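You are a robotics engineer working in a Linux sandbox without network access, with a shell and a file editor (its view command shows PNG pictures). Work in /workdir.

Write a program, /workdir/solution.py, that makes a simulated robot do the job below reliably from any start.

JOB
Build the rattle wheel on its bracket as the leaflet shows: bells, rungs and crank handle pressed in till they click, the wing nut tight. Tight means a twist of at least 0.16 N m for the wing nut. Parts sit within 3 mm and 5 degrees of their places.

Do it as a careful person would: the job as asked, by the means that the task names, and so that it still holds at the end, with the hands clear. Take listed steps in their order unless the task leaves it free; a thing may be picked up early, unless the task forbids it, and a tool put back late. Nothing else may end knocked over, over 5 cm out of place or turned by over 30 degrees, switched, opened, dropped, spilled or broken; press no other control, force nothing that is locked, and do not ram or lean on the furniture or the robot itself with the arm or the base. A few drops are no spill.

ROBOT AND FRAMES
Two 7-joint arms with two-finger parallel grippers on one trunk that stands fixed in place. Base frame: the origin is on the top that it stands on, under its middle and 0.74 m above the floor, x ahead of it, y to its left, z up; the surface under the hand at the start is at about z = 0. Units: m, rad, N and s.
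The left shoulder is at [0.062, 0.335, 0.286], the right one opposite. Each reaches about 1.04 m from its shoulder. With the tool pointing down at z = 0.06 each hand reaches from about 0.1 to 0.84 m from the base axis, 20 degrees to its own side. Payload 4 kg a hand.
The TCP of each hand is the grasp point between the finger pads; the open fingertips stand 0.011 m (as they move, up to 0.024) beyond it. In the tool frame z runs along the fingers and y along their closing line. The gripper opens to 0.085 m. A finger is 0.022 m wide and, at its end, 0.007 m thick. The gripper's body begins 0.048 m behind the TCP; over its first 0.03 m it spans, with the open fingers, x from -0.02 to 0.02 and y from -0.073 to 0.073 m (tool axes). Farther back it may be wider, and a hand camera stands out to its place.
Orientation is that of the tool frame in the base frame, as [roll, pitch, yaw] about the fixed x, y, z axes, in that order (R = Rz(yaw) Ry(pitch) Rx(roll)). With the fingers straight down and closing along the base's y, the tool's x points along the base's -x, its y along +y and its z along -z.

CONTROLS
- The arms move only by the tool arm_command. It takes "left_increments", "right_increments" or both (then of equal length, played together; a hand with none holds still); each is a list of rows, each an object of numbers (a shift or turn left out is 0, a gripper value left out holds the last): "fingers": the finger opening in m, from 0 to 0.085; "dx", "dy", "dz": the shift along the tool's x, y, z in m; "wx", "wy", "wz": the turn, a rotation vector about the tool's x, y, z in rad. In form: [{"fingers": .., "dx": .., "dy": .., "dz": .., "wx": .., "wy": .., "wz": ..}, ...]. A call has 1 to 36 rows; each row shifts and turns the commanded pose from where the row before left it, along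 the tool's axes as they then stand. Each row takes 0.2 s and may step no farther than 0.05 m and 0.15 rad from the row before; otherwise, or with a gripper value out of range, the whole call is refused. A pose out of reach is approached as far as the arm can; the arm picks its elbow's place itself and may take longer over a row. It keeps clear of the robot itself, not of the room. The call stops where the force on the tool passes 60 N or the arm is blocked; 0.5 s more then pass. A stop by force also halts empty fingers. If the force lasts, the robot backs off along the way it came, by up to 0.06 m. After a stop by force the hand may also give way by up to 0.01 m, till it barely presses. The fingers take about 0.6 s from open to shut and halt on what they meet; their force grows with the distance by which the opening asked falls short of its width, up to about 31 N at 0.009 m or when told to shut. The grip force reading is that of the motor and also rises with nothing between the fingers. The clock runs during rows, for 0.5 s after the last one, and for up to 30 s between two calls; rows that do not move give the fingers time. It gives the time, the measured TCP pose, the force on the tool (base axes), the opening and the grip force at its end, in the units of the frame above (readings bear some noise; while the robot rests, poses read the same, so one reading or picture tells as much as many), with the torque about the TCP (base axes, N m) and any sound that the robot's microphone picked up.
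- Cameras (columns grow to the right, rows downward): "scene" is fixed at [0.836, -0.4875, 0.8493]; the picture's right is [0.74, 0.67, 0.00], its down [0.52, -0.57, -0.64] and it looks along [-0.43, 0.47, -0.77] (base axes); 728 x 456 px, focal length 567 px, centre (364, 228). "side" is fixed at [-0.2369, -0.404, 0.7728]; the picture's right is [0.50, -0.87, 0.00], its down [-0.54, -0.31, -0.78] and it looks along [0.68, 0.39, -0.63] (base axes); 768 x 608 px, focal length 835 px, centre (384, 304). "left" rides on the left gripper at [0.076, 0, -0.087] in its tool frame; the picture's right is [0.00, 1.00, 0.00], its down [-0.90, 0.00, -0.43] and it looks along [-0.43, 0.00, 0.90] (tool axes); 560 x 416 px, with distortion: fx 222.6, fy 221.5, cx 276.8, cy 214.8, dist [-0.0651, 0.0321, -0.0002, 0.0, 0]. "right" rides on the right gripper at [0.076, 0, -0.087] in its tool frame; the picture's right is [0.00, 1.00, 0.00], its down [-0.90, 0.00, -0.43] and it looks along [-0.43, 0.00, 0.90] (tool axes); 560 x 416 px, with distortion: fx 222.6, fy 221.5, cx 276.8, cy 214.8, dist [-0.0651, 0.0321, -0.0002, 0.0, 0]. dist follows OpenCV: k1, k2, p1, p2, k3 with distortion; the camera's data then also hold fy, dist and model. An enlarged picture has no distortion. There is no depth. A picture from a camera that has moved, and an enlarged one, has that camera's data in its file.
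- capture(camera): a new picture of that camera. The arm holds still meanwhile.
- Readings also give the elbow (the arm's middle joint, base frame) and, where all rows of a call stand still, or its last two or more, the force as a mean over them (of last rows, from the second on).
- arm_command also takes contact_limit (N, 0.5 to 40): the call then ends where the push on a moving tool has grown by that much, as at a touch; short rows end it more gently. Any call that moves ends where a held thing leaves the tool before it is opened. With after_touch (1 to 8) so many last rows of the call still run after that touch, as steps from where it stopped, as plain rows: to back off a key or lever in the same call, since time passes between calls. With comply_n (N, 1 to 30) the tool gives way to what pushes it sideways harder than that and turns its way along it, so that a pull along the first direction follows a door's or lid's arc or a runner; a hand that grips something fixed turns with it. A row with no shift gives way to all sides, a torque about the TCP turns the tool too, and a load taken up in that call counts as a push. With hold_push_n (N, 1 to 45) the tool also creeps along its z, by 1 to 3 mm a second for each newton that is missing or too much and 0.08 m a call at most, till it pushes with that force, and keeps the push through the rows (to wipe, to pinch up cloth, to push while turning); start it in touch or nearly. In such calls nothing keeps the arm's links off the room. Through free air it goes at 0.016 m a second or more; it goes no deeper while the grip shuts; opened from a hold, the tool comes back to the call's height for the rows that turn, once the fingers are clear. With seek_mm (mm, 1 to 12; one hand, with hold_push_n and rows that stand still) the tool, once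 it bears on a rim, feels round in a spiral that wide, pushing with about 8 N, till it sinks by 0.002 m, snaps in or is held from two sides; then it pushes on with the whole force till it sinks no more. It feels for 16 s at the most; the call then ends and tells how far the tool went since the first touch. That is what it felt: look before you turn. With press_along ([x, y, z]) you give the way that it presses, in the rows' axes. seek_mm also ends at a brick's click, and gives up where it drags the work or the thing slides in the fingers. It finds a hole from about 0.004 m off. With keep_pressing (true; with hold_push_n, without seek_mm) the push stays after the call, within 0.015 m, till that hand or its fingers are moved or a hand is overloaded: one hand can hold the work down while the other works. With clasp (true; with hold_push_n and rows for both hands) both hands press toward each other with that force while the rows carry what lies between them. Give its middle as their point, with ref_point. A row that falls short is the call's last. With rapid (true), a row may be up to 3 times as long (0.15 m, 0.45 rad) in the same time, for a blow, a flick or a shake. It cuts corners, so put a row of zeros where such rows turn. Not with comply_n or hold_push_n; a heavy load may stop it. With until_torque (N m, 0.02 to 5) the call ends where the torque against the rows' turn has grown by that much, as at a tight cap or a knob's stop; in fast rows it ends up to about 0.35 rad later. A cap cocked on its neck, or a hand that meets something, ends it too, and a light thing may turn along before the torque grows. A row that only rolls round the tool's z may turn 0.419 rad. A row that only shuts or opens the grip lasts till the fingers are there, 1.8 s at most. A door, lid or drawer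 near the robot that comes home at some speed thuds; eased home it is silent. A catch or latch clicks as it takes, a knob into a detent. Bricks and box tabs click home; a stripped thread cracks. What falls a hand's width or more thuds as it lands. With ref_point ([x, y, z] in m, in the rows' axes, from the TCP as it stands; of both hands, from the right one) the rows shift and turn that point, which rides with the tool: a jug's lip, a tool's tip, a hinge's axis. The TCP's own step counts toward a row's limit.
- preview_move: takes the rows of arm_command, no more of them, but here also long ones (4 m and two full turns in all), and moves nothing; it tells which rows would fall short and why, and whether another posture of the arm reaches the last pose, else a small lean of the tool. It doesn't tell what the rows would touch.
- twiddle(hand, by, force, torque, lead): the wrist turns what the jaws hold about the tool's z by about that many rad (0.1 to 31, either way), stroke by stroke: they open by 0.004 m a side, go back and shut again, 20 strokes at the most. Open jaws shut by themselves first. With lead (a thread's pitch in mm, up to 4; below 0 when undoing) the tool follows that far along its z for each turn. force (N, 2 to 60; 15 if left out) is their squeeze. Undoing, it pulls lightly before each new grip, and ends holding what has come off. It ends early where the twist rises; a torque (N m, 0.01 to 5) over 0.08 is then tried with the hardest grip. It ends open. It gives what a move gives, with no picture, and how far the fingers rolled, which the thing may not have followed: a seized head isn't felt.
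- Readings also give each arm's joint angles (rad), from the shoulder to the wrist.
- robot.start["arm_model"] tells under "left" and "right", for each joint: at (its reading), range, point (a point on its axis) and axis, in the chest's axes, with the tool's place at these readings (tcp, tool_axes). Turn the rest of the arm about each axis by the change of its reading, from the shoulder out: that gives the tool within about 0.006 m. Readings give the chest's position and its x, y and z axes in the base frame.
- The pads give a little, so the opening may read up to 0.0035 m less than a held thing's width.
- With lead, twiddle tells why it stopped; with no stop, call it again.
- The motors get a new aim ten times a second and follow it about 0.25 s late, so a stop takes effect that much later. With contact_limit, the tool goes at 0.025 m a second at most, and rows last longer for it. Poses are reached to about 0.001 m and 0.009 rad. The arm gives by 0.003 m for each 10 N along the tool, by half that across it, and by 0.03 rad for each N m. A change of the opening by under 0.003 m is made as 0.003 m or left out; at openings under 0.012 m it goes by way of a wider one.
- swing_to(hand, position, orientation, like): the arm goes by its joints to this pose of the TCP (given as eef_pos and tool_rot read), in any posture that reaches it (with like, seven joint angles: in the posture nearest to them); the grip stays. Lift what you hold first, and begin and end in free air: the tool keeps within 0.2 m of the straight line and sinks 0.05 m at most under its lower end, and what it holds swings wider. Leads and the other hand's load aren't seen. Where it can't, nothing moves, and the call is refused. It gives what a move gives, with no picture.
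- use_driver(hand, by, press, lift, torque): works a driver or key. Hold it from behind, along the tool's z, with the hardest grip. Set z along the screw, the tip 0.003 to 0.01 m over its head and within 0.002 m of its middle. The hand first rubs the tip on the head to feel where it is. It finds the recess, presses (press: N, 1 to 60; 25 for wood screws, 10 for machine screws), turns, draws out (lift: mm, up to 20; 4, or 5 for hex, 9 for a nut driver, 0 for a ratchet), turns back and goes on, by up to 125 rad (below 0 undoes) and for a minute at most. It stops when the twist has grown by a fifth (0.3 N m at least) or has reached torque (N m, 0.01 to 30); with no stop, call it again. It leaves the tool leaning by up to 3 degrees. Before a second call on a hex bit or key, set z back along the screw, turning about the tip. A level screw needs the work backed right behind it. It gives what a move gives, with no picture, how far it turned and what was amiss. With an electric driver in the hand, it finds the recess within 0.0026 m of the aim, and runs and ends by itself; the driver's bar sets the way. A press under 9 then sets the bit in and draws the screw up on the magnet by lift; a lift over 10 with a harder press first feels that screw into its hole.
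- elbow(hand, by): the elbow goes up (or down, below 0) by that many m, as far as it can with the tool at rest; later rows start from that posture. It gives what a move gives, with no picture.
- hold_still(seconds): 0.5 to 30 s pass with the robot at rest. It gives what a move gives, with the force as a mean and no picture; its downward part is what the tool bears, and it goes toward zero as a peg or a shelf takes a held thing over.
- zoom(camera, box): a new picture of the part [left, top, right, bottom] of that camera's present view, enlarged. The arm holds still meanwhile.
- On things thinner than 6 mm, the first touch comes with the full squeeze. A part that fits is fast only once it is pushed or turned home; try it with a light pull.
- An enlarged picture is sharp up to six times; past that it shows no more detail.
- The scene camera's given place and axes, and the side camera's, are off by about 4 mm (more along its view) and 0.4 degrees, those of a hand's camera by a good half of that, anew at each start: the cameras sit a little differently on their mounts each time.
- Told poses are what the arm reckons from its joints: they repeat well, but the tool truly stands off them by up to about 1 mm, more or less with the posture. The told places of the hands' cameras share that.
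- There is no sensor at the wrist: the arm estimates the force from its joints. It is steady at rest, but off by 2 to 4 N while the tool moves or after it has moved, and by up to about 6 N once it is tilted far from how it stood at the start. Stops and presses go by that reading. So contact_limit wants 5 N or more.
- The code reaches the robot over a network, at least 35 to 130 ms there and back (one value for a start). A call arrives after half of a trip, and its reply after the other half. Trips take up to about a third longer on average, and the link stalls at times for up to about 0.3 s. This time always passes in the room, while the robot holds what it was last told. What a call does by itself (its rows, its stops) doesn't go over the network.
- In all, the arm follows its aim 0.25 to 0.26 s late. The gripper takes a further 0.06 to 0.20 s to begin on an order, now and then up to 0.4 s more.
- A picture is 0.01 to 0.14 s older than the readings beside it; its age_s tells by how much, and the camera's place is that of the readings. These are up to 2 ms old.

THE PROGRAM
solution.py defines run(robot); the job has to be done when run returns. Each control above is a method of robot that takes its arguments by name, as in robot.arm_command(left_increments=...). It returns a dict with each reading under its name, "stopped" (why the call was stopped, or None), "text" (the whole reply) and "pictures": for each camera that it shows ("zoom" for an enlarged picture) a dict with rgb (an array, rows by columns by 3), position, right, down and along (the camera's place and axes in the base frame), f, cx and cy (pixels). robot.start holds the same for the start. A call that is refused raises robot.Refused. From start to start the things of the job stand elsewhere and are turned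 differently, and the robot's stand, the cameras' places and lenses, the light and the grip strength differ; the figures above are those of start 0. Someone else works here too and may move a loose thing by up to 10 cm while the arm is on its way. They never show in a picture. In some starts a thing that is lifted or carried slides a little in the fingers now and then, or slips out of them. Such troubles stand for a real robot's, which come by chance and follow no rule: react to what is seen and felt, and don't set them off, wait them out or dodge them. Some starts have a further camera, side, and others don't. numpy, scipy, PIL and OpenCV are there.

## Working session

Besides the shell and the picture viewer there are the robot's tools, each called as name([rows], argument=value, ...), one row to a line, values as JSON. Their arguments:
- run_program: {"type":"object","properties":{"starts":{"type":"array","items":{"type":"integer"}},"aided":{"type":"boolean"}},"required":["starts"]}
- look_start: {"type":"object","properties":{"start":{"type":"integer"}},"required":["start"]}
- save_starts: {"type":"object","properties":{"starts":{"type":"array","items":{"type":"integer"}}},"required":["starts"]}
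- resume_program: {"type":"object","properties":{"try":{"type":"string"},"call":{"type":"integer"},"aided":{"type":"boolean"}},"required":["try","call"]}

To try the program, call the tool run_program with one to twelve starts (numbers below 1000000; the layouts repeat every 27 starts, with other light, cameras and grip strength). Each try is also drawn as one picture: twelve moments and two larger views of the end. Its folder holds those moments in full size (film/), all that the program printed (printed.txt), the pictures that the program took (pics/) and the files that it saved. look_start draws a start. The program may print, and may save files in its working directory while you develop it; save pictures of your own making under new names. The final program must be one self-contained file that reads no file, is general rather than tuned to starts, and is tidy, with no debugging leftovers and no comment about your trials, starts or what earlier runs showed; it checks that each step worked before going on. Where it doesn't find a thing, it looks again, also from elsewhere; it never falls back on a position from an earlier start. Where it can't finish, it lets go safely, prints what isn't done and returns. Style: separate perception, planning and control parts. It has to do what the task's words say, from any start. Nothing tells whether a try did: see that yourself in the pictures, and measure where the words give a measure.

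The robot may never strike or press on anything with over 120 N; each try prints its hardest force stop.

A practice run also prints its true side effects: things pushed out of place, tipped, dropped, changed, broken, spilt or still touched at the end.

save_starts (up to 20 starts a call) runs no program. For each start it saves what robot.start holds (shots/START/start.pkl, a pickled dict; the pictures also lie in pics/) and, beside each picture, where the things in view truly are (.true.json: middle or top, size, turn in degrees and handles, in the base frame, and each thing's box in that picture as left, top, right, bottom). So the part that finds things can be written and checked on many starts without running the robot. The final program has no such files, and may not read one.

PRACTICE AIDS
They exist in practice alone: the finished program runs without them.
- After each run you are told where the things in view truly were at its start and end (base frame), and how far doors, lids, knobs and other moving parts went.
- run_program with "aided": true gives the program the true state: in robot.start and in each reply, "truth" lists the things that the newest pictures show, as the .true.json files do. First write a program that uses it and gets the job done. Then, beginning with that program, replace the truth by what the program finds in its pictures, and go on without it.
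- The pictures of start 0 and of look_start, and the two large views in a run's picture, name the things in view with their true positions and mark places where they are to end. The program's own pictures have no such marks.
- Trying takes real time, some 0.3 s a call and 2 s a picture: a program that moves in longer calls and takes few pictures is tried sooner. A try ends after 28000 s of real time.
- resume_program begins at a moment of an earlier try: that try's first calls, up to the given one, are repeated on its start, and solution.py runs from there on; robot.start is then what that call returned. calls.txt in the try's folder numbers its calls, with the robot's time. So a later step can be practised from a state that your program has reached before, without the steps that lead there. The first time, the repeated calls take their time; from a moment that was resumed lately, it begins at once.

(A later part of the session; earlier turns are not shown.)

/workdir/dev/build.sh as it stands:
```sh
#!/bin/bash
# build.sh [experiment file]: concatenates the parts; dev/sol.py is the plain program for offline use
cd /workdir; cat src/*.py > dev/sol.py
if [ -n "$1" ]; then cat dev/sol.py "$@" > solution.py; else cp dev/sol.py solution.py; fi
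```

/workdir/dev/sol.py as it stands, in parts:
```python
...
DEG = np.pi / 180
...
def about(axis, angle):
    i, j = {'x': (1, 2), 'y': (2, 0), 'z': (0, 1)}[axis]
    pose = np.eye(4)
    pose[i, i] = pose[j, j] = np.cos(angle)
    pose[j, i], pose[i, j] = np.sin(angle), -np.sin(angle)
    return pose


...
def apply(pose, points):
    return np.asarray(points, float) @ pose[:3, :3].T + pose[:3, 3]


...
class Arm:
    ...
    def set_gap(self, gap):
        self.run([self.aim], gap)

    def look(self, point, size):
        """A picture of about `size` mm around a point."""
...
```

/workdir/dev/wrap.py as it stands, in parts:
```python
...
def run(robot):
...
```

```bash
cd /workdir && W=120 dev/lg 017_start4 305 | grep -v 'n1  F\|n8  F' | head -120
```

```text
  #306 453s r (698.0 -15.7 148.1 h-44 t5.1) n11  F[0.5, 1.3, -0.6] Tz0.09 g21.1 q7 -0.98  
      nut [0.7, -0.015, 0.137] [0.128, 0.147] -7.0 0 cover [-180.0]
  #311 462s r (698.2 -15.8 148.5 h-43 t5.2) n11  F[1.3, 1.9, 1.3] Tz0.02 g21.7 q7 -0.99  
      nut [0.7, -0.015, 0.136] [0.127, 0.146] 173.0 0 cover [-180.0]
  #316 471s r (698.2 -15.7 148.7 h-44 t5.0) n11  F[0.4, 3.3, 3.3] Tz0.10 g20.8 q7 -0.99  
      nut [0.7, -0.015, 0.136] [0.126, 0.145] -8.0 0 cover [-180.0]
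  #321 480s r (698.2 -15.7 148.7 h-43 t5.1) n11  F[-0.2, 2.3, 0.9] Tz0.07 g20.8 q7 -1.00  
      nut [0.7, -0.015, 0.135] [0.126, 0.145] 172.0 0 cover [-180.0]
  #326 490s r (697.8 -15.7 148.4 h-44 t5.0) n11  F[1.0, 2.8, 1.6] Tz0.08 g21.1 q7 -0.99  
      nut [0.7, -0.015, 0.135] [0.125, 0.144] -7.0 0 cover [-180.0]
  #331 499s r (698.2 -15.7 148.6 h-43 t5.0) n11  F[2.6, 2.7, 2.2] Tz0.07 g21.1 q7 -1.01  
      nut [0.7, -0.015, 0.134] [0.124, 0.143] 173.0 0 cover [-180.0]
  #336 508s r (698.3 -15.8 148.6 h-43 t5.0) n11  F[2.7, 0.2, 3.1] Tz0.03 g21.7 q7 -0.99  
      nut [0.7, -0.015, 0.133] [0.124, 0.143] -7.0 0 cover [-180.0]
  #341 517s r (698.2 -16.0 148.5 h-43 t5.0) n11  F[2.1, -0.4, 1.0] Tz0.02 g21.7 q7 -1.01  
      nut [0.7, -0.015, 0.133] [0.123, 0.142] 172.0 0 cover [-180.0]
  #346 526s r (698.4 -15.9 148.4 h-43 t5.1) n11  F[0.7, 0.7, -0.5] Tz0.08 g20.8 q7 -1.01  
      nut [0.7, -0.015, 0.132] [0.123, 0.142] -8.0 0 cover [-180.0]
  #351 536s r (698.0 -16.0 148.5 h-43 t5.2) n11  F[3.4, 1.2, 2.3] Tz0.05 g21.1 q7 -1.00  
      nut [0.7, -0.015, 0.131] [0.122, 0.141] 172.0 0 cover [-180.0]
  #356 545s r (698.3 -15.9 148.7 h-43 t5.1) n11  F[2.9, 2.8, -1.9] Tz0.03 g21.1 q7 -0.99  
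      nut [0.7, -0.015, 0.131] [0.121, 0.14] -8.0 0 cover [-180.0]
  #361 554s r (711.3 -29.5 150.0 h-44 t6.0) n11  F[23.4, -6.5, -1.0] Tz0.26 g20.1 q7 -1.02  
      nut [0.7, -0.015, 0.13] [0.121, 0.14] -104.0 0 cover [-180.0]
  #366 562s r (698.4 -15.8 148.8 h106 t5.0) n11  F[3.1, 0.5, -0.5] Tz0.03 g20.8 q7 1.30 stopped in row 2 (right hand): t
    return arm.run([arm.aim@about('z',-a*k/n) for k in range(1,n+1)],**kw)
    raise Setback(f'the {self.side} arm was stopped: {self.stopped}')
<run_path>.Setback: the right arm was stopped: stopped in row 2 (right hand): the held thing left the tool; the commande
```

```bash
cd /workdir && W=120 dev/lg 017_start4 356 366; cat > dev/e1.py <<'E'

RESUME=('015_start4',303); AT=360
def see(job):
    v=job.arm.look(apply(job.axle,(0,0,128)),70)
    t=[t for t in job.robot.truth if 'nut' in t['name']][0]; c=[t for t in job.robot.truth if 'cover' in t['name']]
    print('      nut',t['centre'],t['foot_top_z'],t['yaw'],t['tilt'],'cover',[x['yaw'] for x in c]); return t
def experiment(job):
    arm=job.arm; arm.held=None
    def roll(a,step=0.4,**kw):
        n=int(abs(a)/step)+1
        return arm.run([arm.aim@about('z',-a*k/n) for k in range(1,n+1)],**kw)
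    roll(-40*DEG,0.15); see(job)
    for k in range(16):
        roll(-5*DEG,0.09); print('      torque',arm.torque,'grip',job.robot.last['right_grip_force']); see(job)
        if abs(arm.torque[2])>0.5: break
    roll(15*DEG); see(job); arm.set_gap(46); see(job)
E
dev/build.sh dev/e1.py dev/wrap.py
```

```text
  #356 545s r (698.3 -15.9 148.7 h-43 t5.1) n11  F[2.9, 2.8, -1.9] Tz0.03 g21.1 q7 -0.99  
  #357 546s r (698.3 -16.2 148.3 h-43 t5.1) n1  F[2.4, 1.9, -0.3] Tz0.02 g45.9 q7 -0.99  
  #358 550s r (698.6 -16.6 147.6 h137 t-4.9) n8  F[1.4, 1.9, 3.7] Tz0.08 g45.9 q7 1.74  
      nut [0.7, -0.015, 0.131] [0.121, 0.14] -8.0 0 cover [-180.0]
  #360 551s r (698.7 -16.6 147.9 h137 t-5.0) n1  F[1.2, 2.4, 2.4] Tz0.04 g21.1 q7 1.73  
  #361 554s r (711.3 -29.5 150.0 h-44 t6.0) n11  F[23.4, -6.5, -1.0] Tz0.26 g20.1 q7 -1.02  
  #362 556s r (712.5 -29.8 151.3 h-44 t6.6) n1  F[3.1, 2.0, 2.1] Tz-0.05 g45.6 q7 -1.02  
  #363 560s r (698.3 -16.9 147.8 h137 t-4.9) n8  F[2.4, 3.1, 1.9] Tz0.18 g45.6 q7 1.74  
      nut [0.7, -0.015, 0.13] [0.121, 0.14] -104.0 0 cover [-180.0]
  #365 561s r (699.1 -16.0 148.5 h137 t-5.1) n1  F[4.3, 3.9, 0.6] Tz-0.12 g34.4 q7 1.73  
  #366 562s r (698.4 -15.8 148.8 h106 t5.0) n11  F[3.1, 0.5, -0.5] Tz0.03 g20.8 q7 1.30 stopped in row 2 (right hand): t
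    return arm.run([arm.aim@about('z',-a*k/n) for k in range(1,n+1)],**kw)
    raise Setback(f'the {self.side} arm was stopped: {self.stopped}')
<run_path>.Setback: the right arm was stopped: stopped in row 2 (right hand): the held thing left the tool; the commande
```

resume_program(try="017_start4", call=360, aided=true)

```text
start 4: the program ran to its end; ended at 565 s after 25 calls; force stops 0; side effects: rr nut is still touched; picture: runs/018_start4/film.png
truly, at the start (base frame, m): axle spacer middle [0.608, 0.027, 0.027], turned 96.0 degrees; hub disc middle [0.808, 0.091, 0.029], turned -88.0 degrees; cover disc middle [0.883, -0.093, 0.013], turned 153.0 degrees; nylon washer middle [0.558, 0.022, 0.029], turned 96.0 degrees; spool rung middle [0.617, -0.073, 0.037], turned 96.0 degrees; spool rung middle [0.622, -0.123, 0.037], turned 96.0 degrees; spool rung middle [0.568, -0.078, 0.037], turned 96.0 degrees; spool rung middle [0.572, -0.127, 0.037], turned 96.0 degrees; spool rung middle [0.518, -0.083, 0.037], turned 96.0 degrees; spool rung middle [0.523, -0.132, 0.037], turned 96.0 degrees; brass bell middle [0.612, -0.023, 0.034], turned 96.0 degrees; brass bell middle [0.563, -0.028, 0.034], turned 96.0 degrees; crank handle middle [0.513, -0.033, 0.035], turned 96.0 degrees; wing nut middle [0.508, 0.017, 0.03], turned -94.0 degrees; rattle wheel leaflet middle [0.684, -0.314, 0.133], turned 175.0 degrees; parts holder middle [0.565, -0.053, 0.016], turned -174.0 degrees
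truly, at the end (base frame, m): hub disc middle [0.7, -0.015, 0.059], turned 180.0 degrees; cover disc middle [0.7, -0.015, 0.101], turned -180.0 degrees; nylon washer middle [0.7, -0.015, 0.117], turned 90.0 degrees; spool rung middle [0.656, -0.014, 0.066], turned 106.0 degrees; spool rung middle [0.678, -0.052, 0.066], turned 180.0 degrees; spool rung middle [0.722, -0.053, 0.066], turned 99.0 degrees; spool rung middle [0.722, 0.023, 0.066], turned 77.0 degrees; spool rung middle [0.679, 0.024, 0.066], turned 108.0 degrees; spool rung middle [0.574, -0.068, 0.026], turned 165.0 degrees; crank handle middle [0.513, -0.033, 0.035], turned 96.0 degrees; wing nut middle [0.7, -0.015, 0.13], turned -104.0 degrees; parts holder middle [0.565, -0.053, 0.016], turned -174.0 degrees; rattle wheel leaflet middle [0.684, -0.314, 0.133], turned 175.0 degrees; checked napkin middle [0.29, 0.08, 0.001], its own corners [[0.438, 0.23, 0.002], [0.14, 0.23, 0.0], [0.14, -0.07, 0.0], [0.44, -0.07, 0.0]], 100% lying open
Traceback (most recent call last):
<run_path>.Setback: the right arm was stopped: stopped in row 1 (right hand): the held thing left the tool; the commanded pose is now the measured one

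[]
```

```bash
cd /workdir && W=120 dev/lg 018_start4 0
```

```text
  #361 552s r (698.6 -16.7 147.9 h97 t5.0) n5  F[4.1, 1.2, -1.4] Tz-0.03 g21.1 q7 1.06  
      nut [0.7, -0.015, 0.131] [0.121, 0.14] -50.0 0 cover [-180.0]
  #363 553s r (698.3 -16.8 148.0 h92 t5.1) n1  F[3.8, -1.3, 0.3] Tz0.02 g21.1 q7 0.98  
      torque [0.31 0.21 0.02] grip 0.4
      nut [0.7, -0.015, 0.131] [0.121, 0.14] -55.0 0 cover [-180.0]
  #365 554s r (698.3 -16.7 147.9 h87 t5.2) n1  F[3.3, 1.3, 0.3] Tz0.12 g21.1 q7 0.89  
      torque [-0.13  0.16  0.12] grip 0.6
      nut [0.7, -0.015, 0.131] [0.121, 0.14] -60.0 0 cover [-180.0]
  #367 555s r (698.8 -16.3 148.1 h82 t4.7) n1  F[2.7, -0.6, 1.1] Tz0.24 g21.1 q7 0.81  
      torque [0.18 0.11 0.24] grip 0.8
      nut [0.7, -0.015, 0.131] [0.121, 0.14] -63.0 0 cover [-180.0]
  #369 556s r (698.5 -16.6 147.9 h77 t5.1) n1  F[3.3, 2.4, 0.4] Tz0.08 g21.1 q7 0.73  
      torque [-0.33  0.22  0.08] grip 0.2
      nut [0.7, -0.015, 0.131] [0.121, 0.14] -70.0 0 cover [-180.0]
  #371 557s r (698.7 -16.4 147.8 h72 t5.1) n1  F[2.3, 1.3, 1.4] Tz0.14 g21.7 q7 0.64  
      torque [-0.2   0.11  0.14] grip 0.5
      nut [0.7, -0.015, 0.131] [0.121, 0.14] -73.0 0 cover [-180.0]
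  #373 558s r (698.6 -16.3 147.7 h67 t5.1) n1  F[1.9, 1.8, -0.6] Tz0.06 g21.7 q7 0.56  
      torque [-0.18  0.07  0.06] grip 1.3
      nut [0.7, -0.015, 0.131] [0.121, 0.14] -77.0 0 cover [-180.0]
  #375 559s r (698.7 -16.3 147.8 h62 t5.1) n1  F[2.7, 0.2, 0.4] Tz0.12 g22.0 q7 0.48  
      torque [0.09 0.14 0.12] grip 2.6
      nut [0.7, -0.015, 0.131] [0.121, 0.14] -81.0 0 cover [-180.0]
  #377 560s r (698.3 -15.9 147.9 h57 t5.0) n1  F[6.2, 2.1, 1.8] Tz0.38 g19.5 q7 0.38  
      torque [0.01 0.38 0.38] grip 5.7
      nut [0.7, -0.015, 0.13] [0.121, 0.14] -91.0 0 cover [-180.0]
  #379 562s r (698.4 -15.8 148.1 h52 t4.8) n1  F[2.8, 2.4, 1.0] Tz0.37 g19.5 q7 0.30  
      torque [-0.08  0.3   0.37] grip 6.3
      nut [0.7, -0.015, 0.13] [0.121, 0.14] -95.0 0 cover [-180.0]
  #381 562s r (698.5 -15.8 148.0 h47 t4.6) n1  F[1.9, 3.1, 1.7] Tz0.38 g20.1 q7 0.23  
      torque [-0.22  0.15  0.38] grip 7.3
      nut [0.7, -0.015, 0.13] [0.121, 0.14] -99.0 0 cover [-180.0]
  #383 563s r (698.4 -15.9 148.0 h43 t4.6) n1  F[4.6, 2.6, -0.4] Tz0.36 g20.1 q7 0.14  
      torque [-0.15  0.28  0.36] grip 7.8
      nut [0.7, -0.015, 0.13] [0.121, 0.14] -104.0 0 cover [-180.0]
  #385 565s r (698.2 -16.6 149.4 h37 t4.7) n1  F[3.3, 0.2, 2.0] Tz0.43 g23.6 q7 0.05 stopped in row 1 (right hand): the 
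    return arm.run([arm.aim@about('z',-a*k/n) for k in range(1,n+1)],**kw)
    raise Setback(f'the {self.side} arm was stopped: {self.stopped}')
<run_path>.Setback: the right arm was stopped: stopped in row 1 (right hand): the held thing left the tool; the commande
```

```bash
cd /workdir; wc -l src/* dev/*; cat src/10_geometry.py src/20_models.py
```

```text
    249 src/10_geometry.py
    128 src/20_models.py
    344 src/30_perception.py
    213 src/50_planning.py
    155 src/60_control.py
    492 src/70_job.py
      0 dev/__pycache__
     98 dev/base.py
      4 dev/build.sh
     13 dev/chk1.py
     11 dev/chk2.py
     34 dev/dv.py
     16 dev/e1.py
     15 dev/e2.py
     27 dev/g1.py
     44 dev/g2.py
     28 dev/g3.py
     42 dev/g4.py
     82 dev/geo.py
     14 dev/hand.py
    189 dev/hubp.pkl
      3 dev/lg
      9 dev/m.py
      9 dev/ml.py
     15 dev/montage.py
   1581 dev/sol.py
     16 dev/t1.py
     17 dev/t2.py
     58 dev/t3.py
      7 dev/t4.py
     15 dev/t5.py
     26 dev/t6.py
      7 dev/t7.py
     18 dev/v.py
    115 dev/wrap.py
     21 dev/x1.py
     37 dev/x2.py
     32 dev/x3.py
     38 dev/x4.py
     47 dev/x5.py
     48 dev/x6.py
     30 dev/x7.py
     27 dev/x8.py
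   4374 total
"""Builds the rattle wheel on its bracket, in the order of the leaflet.

Parts of this file: geometry, the models of the things, perception, planning, control, the job.
Lengths are in mm and angles in rad; poses are 4 x 4 matrices in the robot's base frame.
"""
import functools
from collections import namedtuple

import cv2
import numpy as np
from scipy.ndimage import gaussian_filter1d, maximum_filter
from scipy.optimize import least_squares
from scipy.spatial.transform import Rotation

# ======================================================================================
# Geometry
# ======================================================================================

DEG = np.pi / 180
TURN = 2 * np.pi


def shift(x=0.0, y=0.0, z=0.0):
    pose = np.eye(4)
    pose[:3, 3] = x, y, z
    return pose


def twist(step):
    """The pose made of a shift (first three numbers) and a rotation vector (last three)."""
    pose = shift(*step[:3])
    pose[:3, :3] = Rotation.from_rotvec(step[3:]).as_matrix()
    return pose


def untwist(pose):
    return np.r_[pose[:3, 3], Rotation.from_matrix(pose[:3, :3]).as_rotvec()]


def about(axis, angle):
    i, j = {'x': (1, 2), 'y': (2, 0), 'z': (0, 1)}[axis]
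    pose = np.eye(4)
    pose[i, i] = pose[j, j] = np.cos(angle)
    pose[j, i], pose[i, j] = np.sin(angle), -np.sin(angle)
    return pose


def upright(x, y, z, yaw=0.0):
    return shift(x, y, z) @ about('z', yaw)


def on_circle(radius, angle, z=0.0):
    return shift(radius * np.cos(angle), radius * np.sin(angle), z)


def inverse(pose):
    result = np.eye(4)
    result[:3, :3] = pose[:3, :3].T
    result[:3, 3] = -pose[:3, :3].T @ pose[:3, 3]
    return result


def apply(pose, points):
    return np.asarray(points, float) @ pose[:3, :3].T + pose[:3, 3]


def bearing(vector):
    return float(np.arctan2(vector[1], vector[0]))


def yaw_of(pose):
    return bearing(pose[:2, 0])


def lean_of(pose):
    """The angle between a pose's z and the vertical."""
    return float(np.arccos(np.clip(pose[2, 2], -1, 1)))


def apart(a, b):
    """The level distance of two poses."""
    return float(np.linalg.norm(a[:2, 3] - b[:2, 3]))


def wrap(angle, period=TURN):
    return (angle + period / 2) % period - period / 2


def unit(vectors):
    return vectors / np.maximum(np.linalg.norm(vectors, axis=-1, keepdims=True), 1e-12)


class Solids:
    """A set of boxes and cylinders, to tell what hides a point and what is in the way."""

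    def __init__(self, items=()):
        self.items = list(items)  # (pose of the middle, half sizes, is a cylinder)

    @staticmethod
    def box(x, y, z):
        low, high = np.sort(np.array([x, y, z], float)).T
        return Solids([(shift(*(low + high) / 2), (high - low) / 2, False)])

    @staticmethod
    def cylinder(radius, z):
        return Solids([(shift(z=np.mean(z)), np.array([radius, radius, np.ptp(z) / 2]), True)])

    def __add__(self, other):
        return Solids(self.items + other.items)

    def moved(self, pose):
        return Solids((pose @ middle, half, curved) for middle, half, curved in self.items)

    def distances(self, points, far=30.0):
        """For each solid, how near the points come to it: below 0 inside, `far` at the most."""
        result = np.full(len(self.items), far)
        for index, (middle, half, curved) in enumerate(self.items):
            offsets = points - middle[:3, 3]
            offsets = offsets[np.einsum('ij,ij->i', offsets, offsets) < (np.linalg.norm(half) + far) ** 2]
            if not len(offsets):
                continue
            local = np.abs(offsets @ middle[:3, :3])
            if curved:
                beyond = np.c_[np.hypot(local[:, 0], local[:, 1]) - half[0], local[:, 2] - half[2]]
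            else:
                beyond = local - half
            outside = np.linalg.norm(np.maximum(beyond, 0), axis=1)
            result[index] = min(far, (outside + np.minimum(beyond.max(1), 0)).min())
        return result

    def hide(self, eye, points, slack=0.15):
        """Which of the points the solids hide from the eye."""
        if not self.items or not len(points):
            return np.zeros(len(points), bool)
        middles, half, curved = (np.array(column) for column in zip(*self.items))
        half = np.maximum(half - slack, 1e-3)[:, None]
        start = np.einsum('mi,mij->mj', eye - middles[:, :3, 3], middles[:, :3, :3])[:, None]
        ray = (points - eye) @ middles[:, :3, :3]
        ray[np.abs(ray) < 1e-9] = 1e-9
        one, other = (-half - start) / ray, (half - start) / ray
        enter, leave = np.minimum(one, other).max(2), np.maximum(one, other).min(2)
        a = (ray[..., :2] ** 2).sum(2)
        b = (ray[..., :2] * start[..., :2]).sum(2)
        square = b * b - a * ((start[..., :2] ** 2).sum(2) - half[..., 0] ** 2)
        root = np.sqrt(np.maximum(square, 0))
        enter = np.where(curved[:, None], np.maximum(enter, (-b - root) / a), enter)
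        leave = np.where(curved[:, None], np.minimum(leave, (-b + root) / a), leave)
        return ((enter < leave) & (enter < 1) & (leave > 0)).any(0)

    def surface(self, step):
        """Points on the solids' surfaces."""
        clouds = [np.zeros((0, 3))]
        for middle, half, curved in self.items:
            axes = [np.linspace(-h, h, int(np.ceil(2 * h / step)) + 1) for h in half]
            if curved:
                angles = np.linspace(0, TURN, max(8, int(TURN * half[0] / step)), endpoint=False)
                ring = np.c_[np.cos(angles), np.sin(angles)]
                layers = [(half[0], z) for z in axes[2]]
                layers += [(r, z) for r in np.arange(0, half[0] - step / 2, step) for z in axes[2][[0, -1]]]
                cloud = np.vstack([np.c_[r * ring, np.full(len(ring), z)] for r, z in layers])
            else:
                cloud = np.stack(np.meshgrid(*axes), -1).reshape(-1, 3)
                cloud = cloud[(np.abs(cloud) > half - 1e-6).any(1)]
            clouds.append(apply(middle, cloud))
        return np.vstack(clouds)


class Lathe:
    """A turned surface. Its profile of (radius, height) runs with the material on its left."""

    def __init__(self, *profile):
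        self.profile = np.array(profile, float)
        along = np.diff(self.profile, axis=0)
        self.lengths = np.linalg.norm(along, axis=1)
        self.normals = unit(along)[:, ::-1] * [1, -1]

    def edges(self, eye, step):
        """Points and directions of the outline and the creases that show to the eye."""
        range_, toward = max(np.hypot(eye[0], eye[1]), 1e-6), bearing(eye)
        points, directions = [np.zeros((0, 3))], [np.zeros((0, 3))]
        for (r, z), before, after in zip(self.profile[1:-1], self.normals, self.normals[1:]):
            angles = np.linspace(0, TURN, max(10, int(TURN * r / step)), endpoint=False)
            sight = np.c_[range_ * np.cos(angles) - r, np.full(len(angles), eye[2] - z)]
            front_before, front_after = sight @ before > 0, sight @ after > 0
            convex = before[0] * after[1] - before[1] * after[0] > 0
            shown = (convex & (front_before != front_after)) | (front_before & front_after & (before @ after < 0.5))
            angles = angles[shown] + toward
            points.append(np.c_[r * np.cos(angles), r * np.sin(angles), np.full(len(angles), z)])
            directions.append(np.c_[-np.sin(angles), np.cos(angles), np.zeros(len(angles))])
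        for a, b, normal, length in zip(self.profile, self.profile[1:], self.normals, self.lengths):
            cosine = (a[0] - normal[1] * (eye[2] - a[1]) / max(normal[0], 1e-6)) / range_
            count = int(round(length / step))
            if normal[0] < 0.05 or abs(cosine) >= 1 or not count:
                continue
            r, z = (a + (b - a) * (np.arange(count)[:, None] + 0.5) / count).T
            for angle in toward + np.arccos(cosine) * np.array([1, -1]):
                out = np.array([np.cos(angle), np.sin(angle)])
                points.append(np.c_[r[:, None] * out, z])
                directions.append(np.tile(np.r_[-normal[1] * out, normal[0]], (count, 1)))
        return np.vstack(points), np.vstack(directions)


class Outline:
    """Straight edges through a row of corners."""

    def __init__(self, corners, closed=True):
        corners = np.array(corners, float)
        self.corners = np.vstack([corners, corners[:1]]) if closed else corners

    def edges(self, eye, step):
        along = np.diff(self.corners, axis=0)
        ends = np.r_[0, np.cumsum(np.linalg.norm(along, axis=1))]
        count = max(2, int(ends[-1] / step))
        spots = (np.arange(count) + 0.5) / count * ends[-1]
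        side = np.searchsorted(ends, spots) - 1
        directions = unit(along)[side]
        return self.corners[side] + directions * (spots - ends[side])[:, None], directions


class Shape:
    """A rigid thing: the pieces whose edges can be seen, and the solids that fill it."""

    def __init__(self, name, pieces, solids, level, hull=None):
        self.name = name
        self.pieces = [p if isinstance(p, tuple) else (p, np.eye(4)) for p in pieces]
        self.solids = solids  # lies within the thing
        self.hull = hull or solids  # holds the thing
        self.level = level  # the height at which most of its edges lie
        self.cloud = self.hull.surface(5.0)
        self.radius, self.height = np.hypot(*self.cloud[:, :2].T).max(), self.cloud[:, 2].max()

    def edges(self, pose, eye, step):
        points, directions = [], []
        for piece, place in self.pieces:
            at = pose @ place
            p, d = piece.edges(apply(inverse(at), eye), step)
            points.append(apply(at, p))
            directions.append(d @ at[:3, :3].T)
        return np.vstack(points), np.vstack(directions)

    def joined(self, others):
        """This shape with others, given as (shape, pose in this one's frame), as one thing."""
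        pieces, solids = list(self.pieces), self.solids
        for other, place in others:
            pieces += [(piece, place @ at) for piece, at in other.pieces]
            solids = solids + other.solids.moved(place)
        return Shape(self.name, pieces, solids, self.level)


# ======================================================================================
# The things of the job. Each has its origin in the middle of its underside.
# ======================================================================================

AXLE_TOP = 130.0
AXLE_SHOULDER = 121.5  # where the thread ends
RUNG_CIRCLE, BELL_CIRCLE = 44.0, 26.0
HOLE_ANGLES = [(30 + 60 * k) * DEG for k in range(6)]  # a disc's x axis runs through its pegs
CRANK_FROM_EYE = -60 * DEG  # the leaflet's view from above
LEAFLET_FACE = shift(y=-96.5) @ about('x', 60 * DEG)


def stack(*cylinders):
    return sum((Solids.cylinder(radius, (low, high)) for radius, low, high in cylinders), Solids())


def hole(radius, z):
    return Lathe((radius + 1, z), (radius, z), (radius, z - 1))


def ring(name, radius, height):
    side = Lathe((4.4, 1), (4.4, 0), (radius, 0), (radius, height), (4.4, height), (4.4, height - 1))
    return Shape(name, [side], stack((radius, 0, height)), height)


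def peg(radius, foot, top):
    side = Lathe((radius + 1, foot), (radius, foot), (radius, top - 0.8), (radius - 0.8, top), (0, top))
    return Shape('peg', [side], stack((radius - 0.3, foot, top)), top)


def disc(name, thickness, boss, height, bore):
    side = Lathe((0, 0), (57, 0), (58, 1), (58, thickness - 1), (57, thickness), (boss, thickness),
                 (boss, height - 1), (boss - 1, height), (4.4, height), (4.4, height - 1))
    holes = [(hole(bore, thickness), on_circle(RUNG_CIRCLE, angle)) for angle in HOLE_ANGLES]
    solids = stack((57, 0, thickness), (boss - 0.5, thickness, height))
    return Shape(name, [side] + holes, solids, thickness, stack((58, 0, thickness), (boss, thickness, height)))


def bell():
    ball = [(10 * np.cos(a), 18 + 10 * np.sin(a)) for a in np.arange(-52.5, 90, 15) * DEG]
    belt = [(10.4, 17.4), (10.6, 18), (10.4, 18.6)]
    side = Lathe((0, 0), (6, 0), *ball[:4], *belt, *ball[4:], (0, 28))
    solids = stack((5.9, 0, 26), (8, 12, 24), (9.3, 14.5, 21.5), (10.4, 17.4, 18.6))
    return Shape('bell', [side], solids, 18, stack((6, 0, 10), (10, 10, 28)))


def wing_nut():
    side = Lathe((4.25, 1), (4.25, 0), (8.4, 0), (8.8, 0.4), (8.8, 9.6), (8.4, 10), (4.25, 10), (4.25, 9))
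    wing = Outline([(8.8, 0, 2.1), (12.7, 0, 3.4), (19, 0, 12.6), (17.8, 0, 19), (12.7, 0, 19), (7.2, 0, 10)], False)
    wings = [(wing, about('z', angle) @ shift(y=y)) for angle in (0, np.pi) for y in (-1.7, 1.7)]
    blade = Solids.box((-6, 6), (-1.7, 1.7), (-4.2, 4.2)).moved(shift(13, 0, 10.5) @ about('y', -57 * DEG))
    solids = stack((8.5, 0, 10)) + blade + blade.moved(about('z', np.pi))
    return Shape('wing nut', [side] + wings, solids, 10, stack((8.8, 0, 10)) + Solids.box((-19, 19), (-2, 2), (4, 19)))


def bracket():
    nose = [(61 + 35 * np.cos(a), 35 * np.sin(a), 15.5) for a in np.linspace(-90, 90, 11) * DEG]
    tail = [(-85 - 10 * np.sin(a), side * 25 + 10 * np.cos(a), 15.5)
            for side, start in ((1, 0), (-1, 90)) for a in np.linspace(start, start + 90, 4) * DEG]
    head = Lathe((5, 16), (4.2, 16), (4.2, 16.6), (3, 17.6), (0, 17.6))
    screws = [(head, shift(x, y)) for x, y in ((-81, 22), (-81, -22), (62, 0))]
    solids = Solids.box((-85, 61), (-34, 34), (0, 15)) + AXLE.solids
    hull = Solids.box((-95, 96), (-35, 35), (0, 17)) + stack((10, 16, 86)).moved(shift(82))
    return Shape('bracket', [Outline(nose + tail)] + screws + AXLE.pieces, solids, 15.5, hull)


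def holder():
    top = Outline([(-75, -100, 20), (75, -100, 20), (75, 100, 20), (-75, 100, 20)])
    board = Solids.box((-75, 75), (-100, 100), (0, 19.8))
    pins = [stack((3, 20, 32)).moved(shift(x, y)) for x in (-50, 0, 50) for y in (-75, -25)]
    return Shape('holder', [top], board, 20, sum(pins, board))


def leaflet():
    sheet = Outline([(-210, 0, 0), (210, 0, 0), (210, 306, 0), (-210, 306, 0)])
    solids = Solids.box((-210, 210), (0, 306), (-2, 0)).moved(LEAFLET_FACE)
    hull = Solids.box((-222, 222), (0, 316), (-30, 8)).moved(LEAFLET_FACE)
    hull += Solids.box((-222, 222), (-100, 105), (0, 8))
    return Shape('leaflet', [(sheet, LEAFLET_FACE)], solids, 130, hull)


AXLE = Shape('axle', [Lathe((5, 16), (4, 16), (4, AXLE_TOP - 1), (3, AXLE_TOP), (0, AXLE_TOP))],
             stack((4, 16, AXLE_TOP)), AXLE_TOP)
BRACKET, HOLDER, LEAFLET = bracket(), holder(), leaflet()
SPACER, WASHER = ring('spacer', 10, 14), ring('washer', 12, 6)
HUB, COVER = disc('hub disc', 12, 13, 58, 6.15), disc('cover disc', 10, 14, 26, 6.6)
PEGS = {HUB: (peg(2.5, 12, 20), [shift(BELL_CIRCLE), shift(-BELL_CIRCLE)]),
        COVER: (peg(3, 10, 20), [shift(RUNG_CIRCLE)])}
BELL, NUT = bell(), wing_nut()
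RUNG = Shape('rung', [Lathe((0, 0), (4.6, 0), (6, 1.4), (6, 62.6), (4.6, 64), (0, 64))],
             stack((5.9, 1, 63)), 50, stack((6, 0, 64)))
CRANK = Shape('crank handle',
              [Lathe((0, 0), (7.5, 0), (7.5, 11), (9.5, 17.3), (9.5, 26.2), (8, 29), (6, 30), (0, 30))],
              stack((7.4, 0, 29), (9.4, 17.5, 26)), 24, stack((7.5, 0, 12), (9.5, 12, 30)))

# What the holder offers, and where.
HOLDER_SEATS = ([(SPACER, shift(-50, -75, 20)), (WASHER, shift(0, -75, 26)), (NUT, upright(50, -75, 20, 80 * DEG)),
                 (BELL, shift(-50, -25, 20)), (BELL, shift(0, -25, 20)), (CRANK, shift(50, -25, 20))]
                + [(RUNG, shift(x, y, 5)) for y in (25, 75) for x in (-50, 0, 50)])
FULL_HOLDER = HOLDER.joined(HOLDER_SEATS)

# The gripper, in the tool frame.
WRIST_BEHIND_TCP, UPPER_ARM, FOREARM = 309.5, 420.8, 314.3
CAMERA_MOUNT = shift(75.67, 0, -87.2) @ about('z', 90 * DEG) @ about('x', -25.5 * DEG)


def fingertip(gap):
    """How far the fingertips stand beyond the TCP."""
    return np.sqrt(57.5 ** 2 - (gap / 2 - 5.7) ** 2) - 33.2


def fingers(gap):
    half, tip = gap / 2, fingertip(gap)
    finger = (Solids.box((-11, 11), (half, half + 8), (tip - 38, tip))
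              + Solids.box((-13.5, 13.5), (half + 4, half + 18), (tip - 48, tip - 24))
              + Solids.box((-19.5, 19.5), (half + 4, half + 34), (tip - 62, tip - 40))
              + Solids.box((-19.5, 19.5), (10, 62 + half / 4), (-90, tip - 58)))
    return finger + finger.moved(about('z', np.pi))


@functools.lru_cache(maxsize=None)
def hand_cloud(gap):
    """Points on the gripper, its camera and the wrist."""
    body = Solids.box((-20, 20), (-40, 40), (-80, -48)) + Solids.box((35, 102), (-28, 28), (-140, -72))
    return np.vstack([fingers(gap).surface(6), body.surface(7), stack((41, -140, -78)).surface(12),
                      stack((47, -355, -140)).surface(22)])

wc: dev/__pycache__: Is a directory
```

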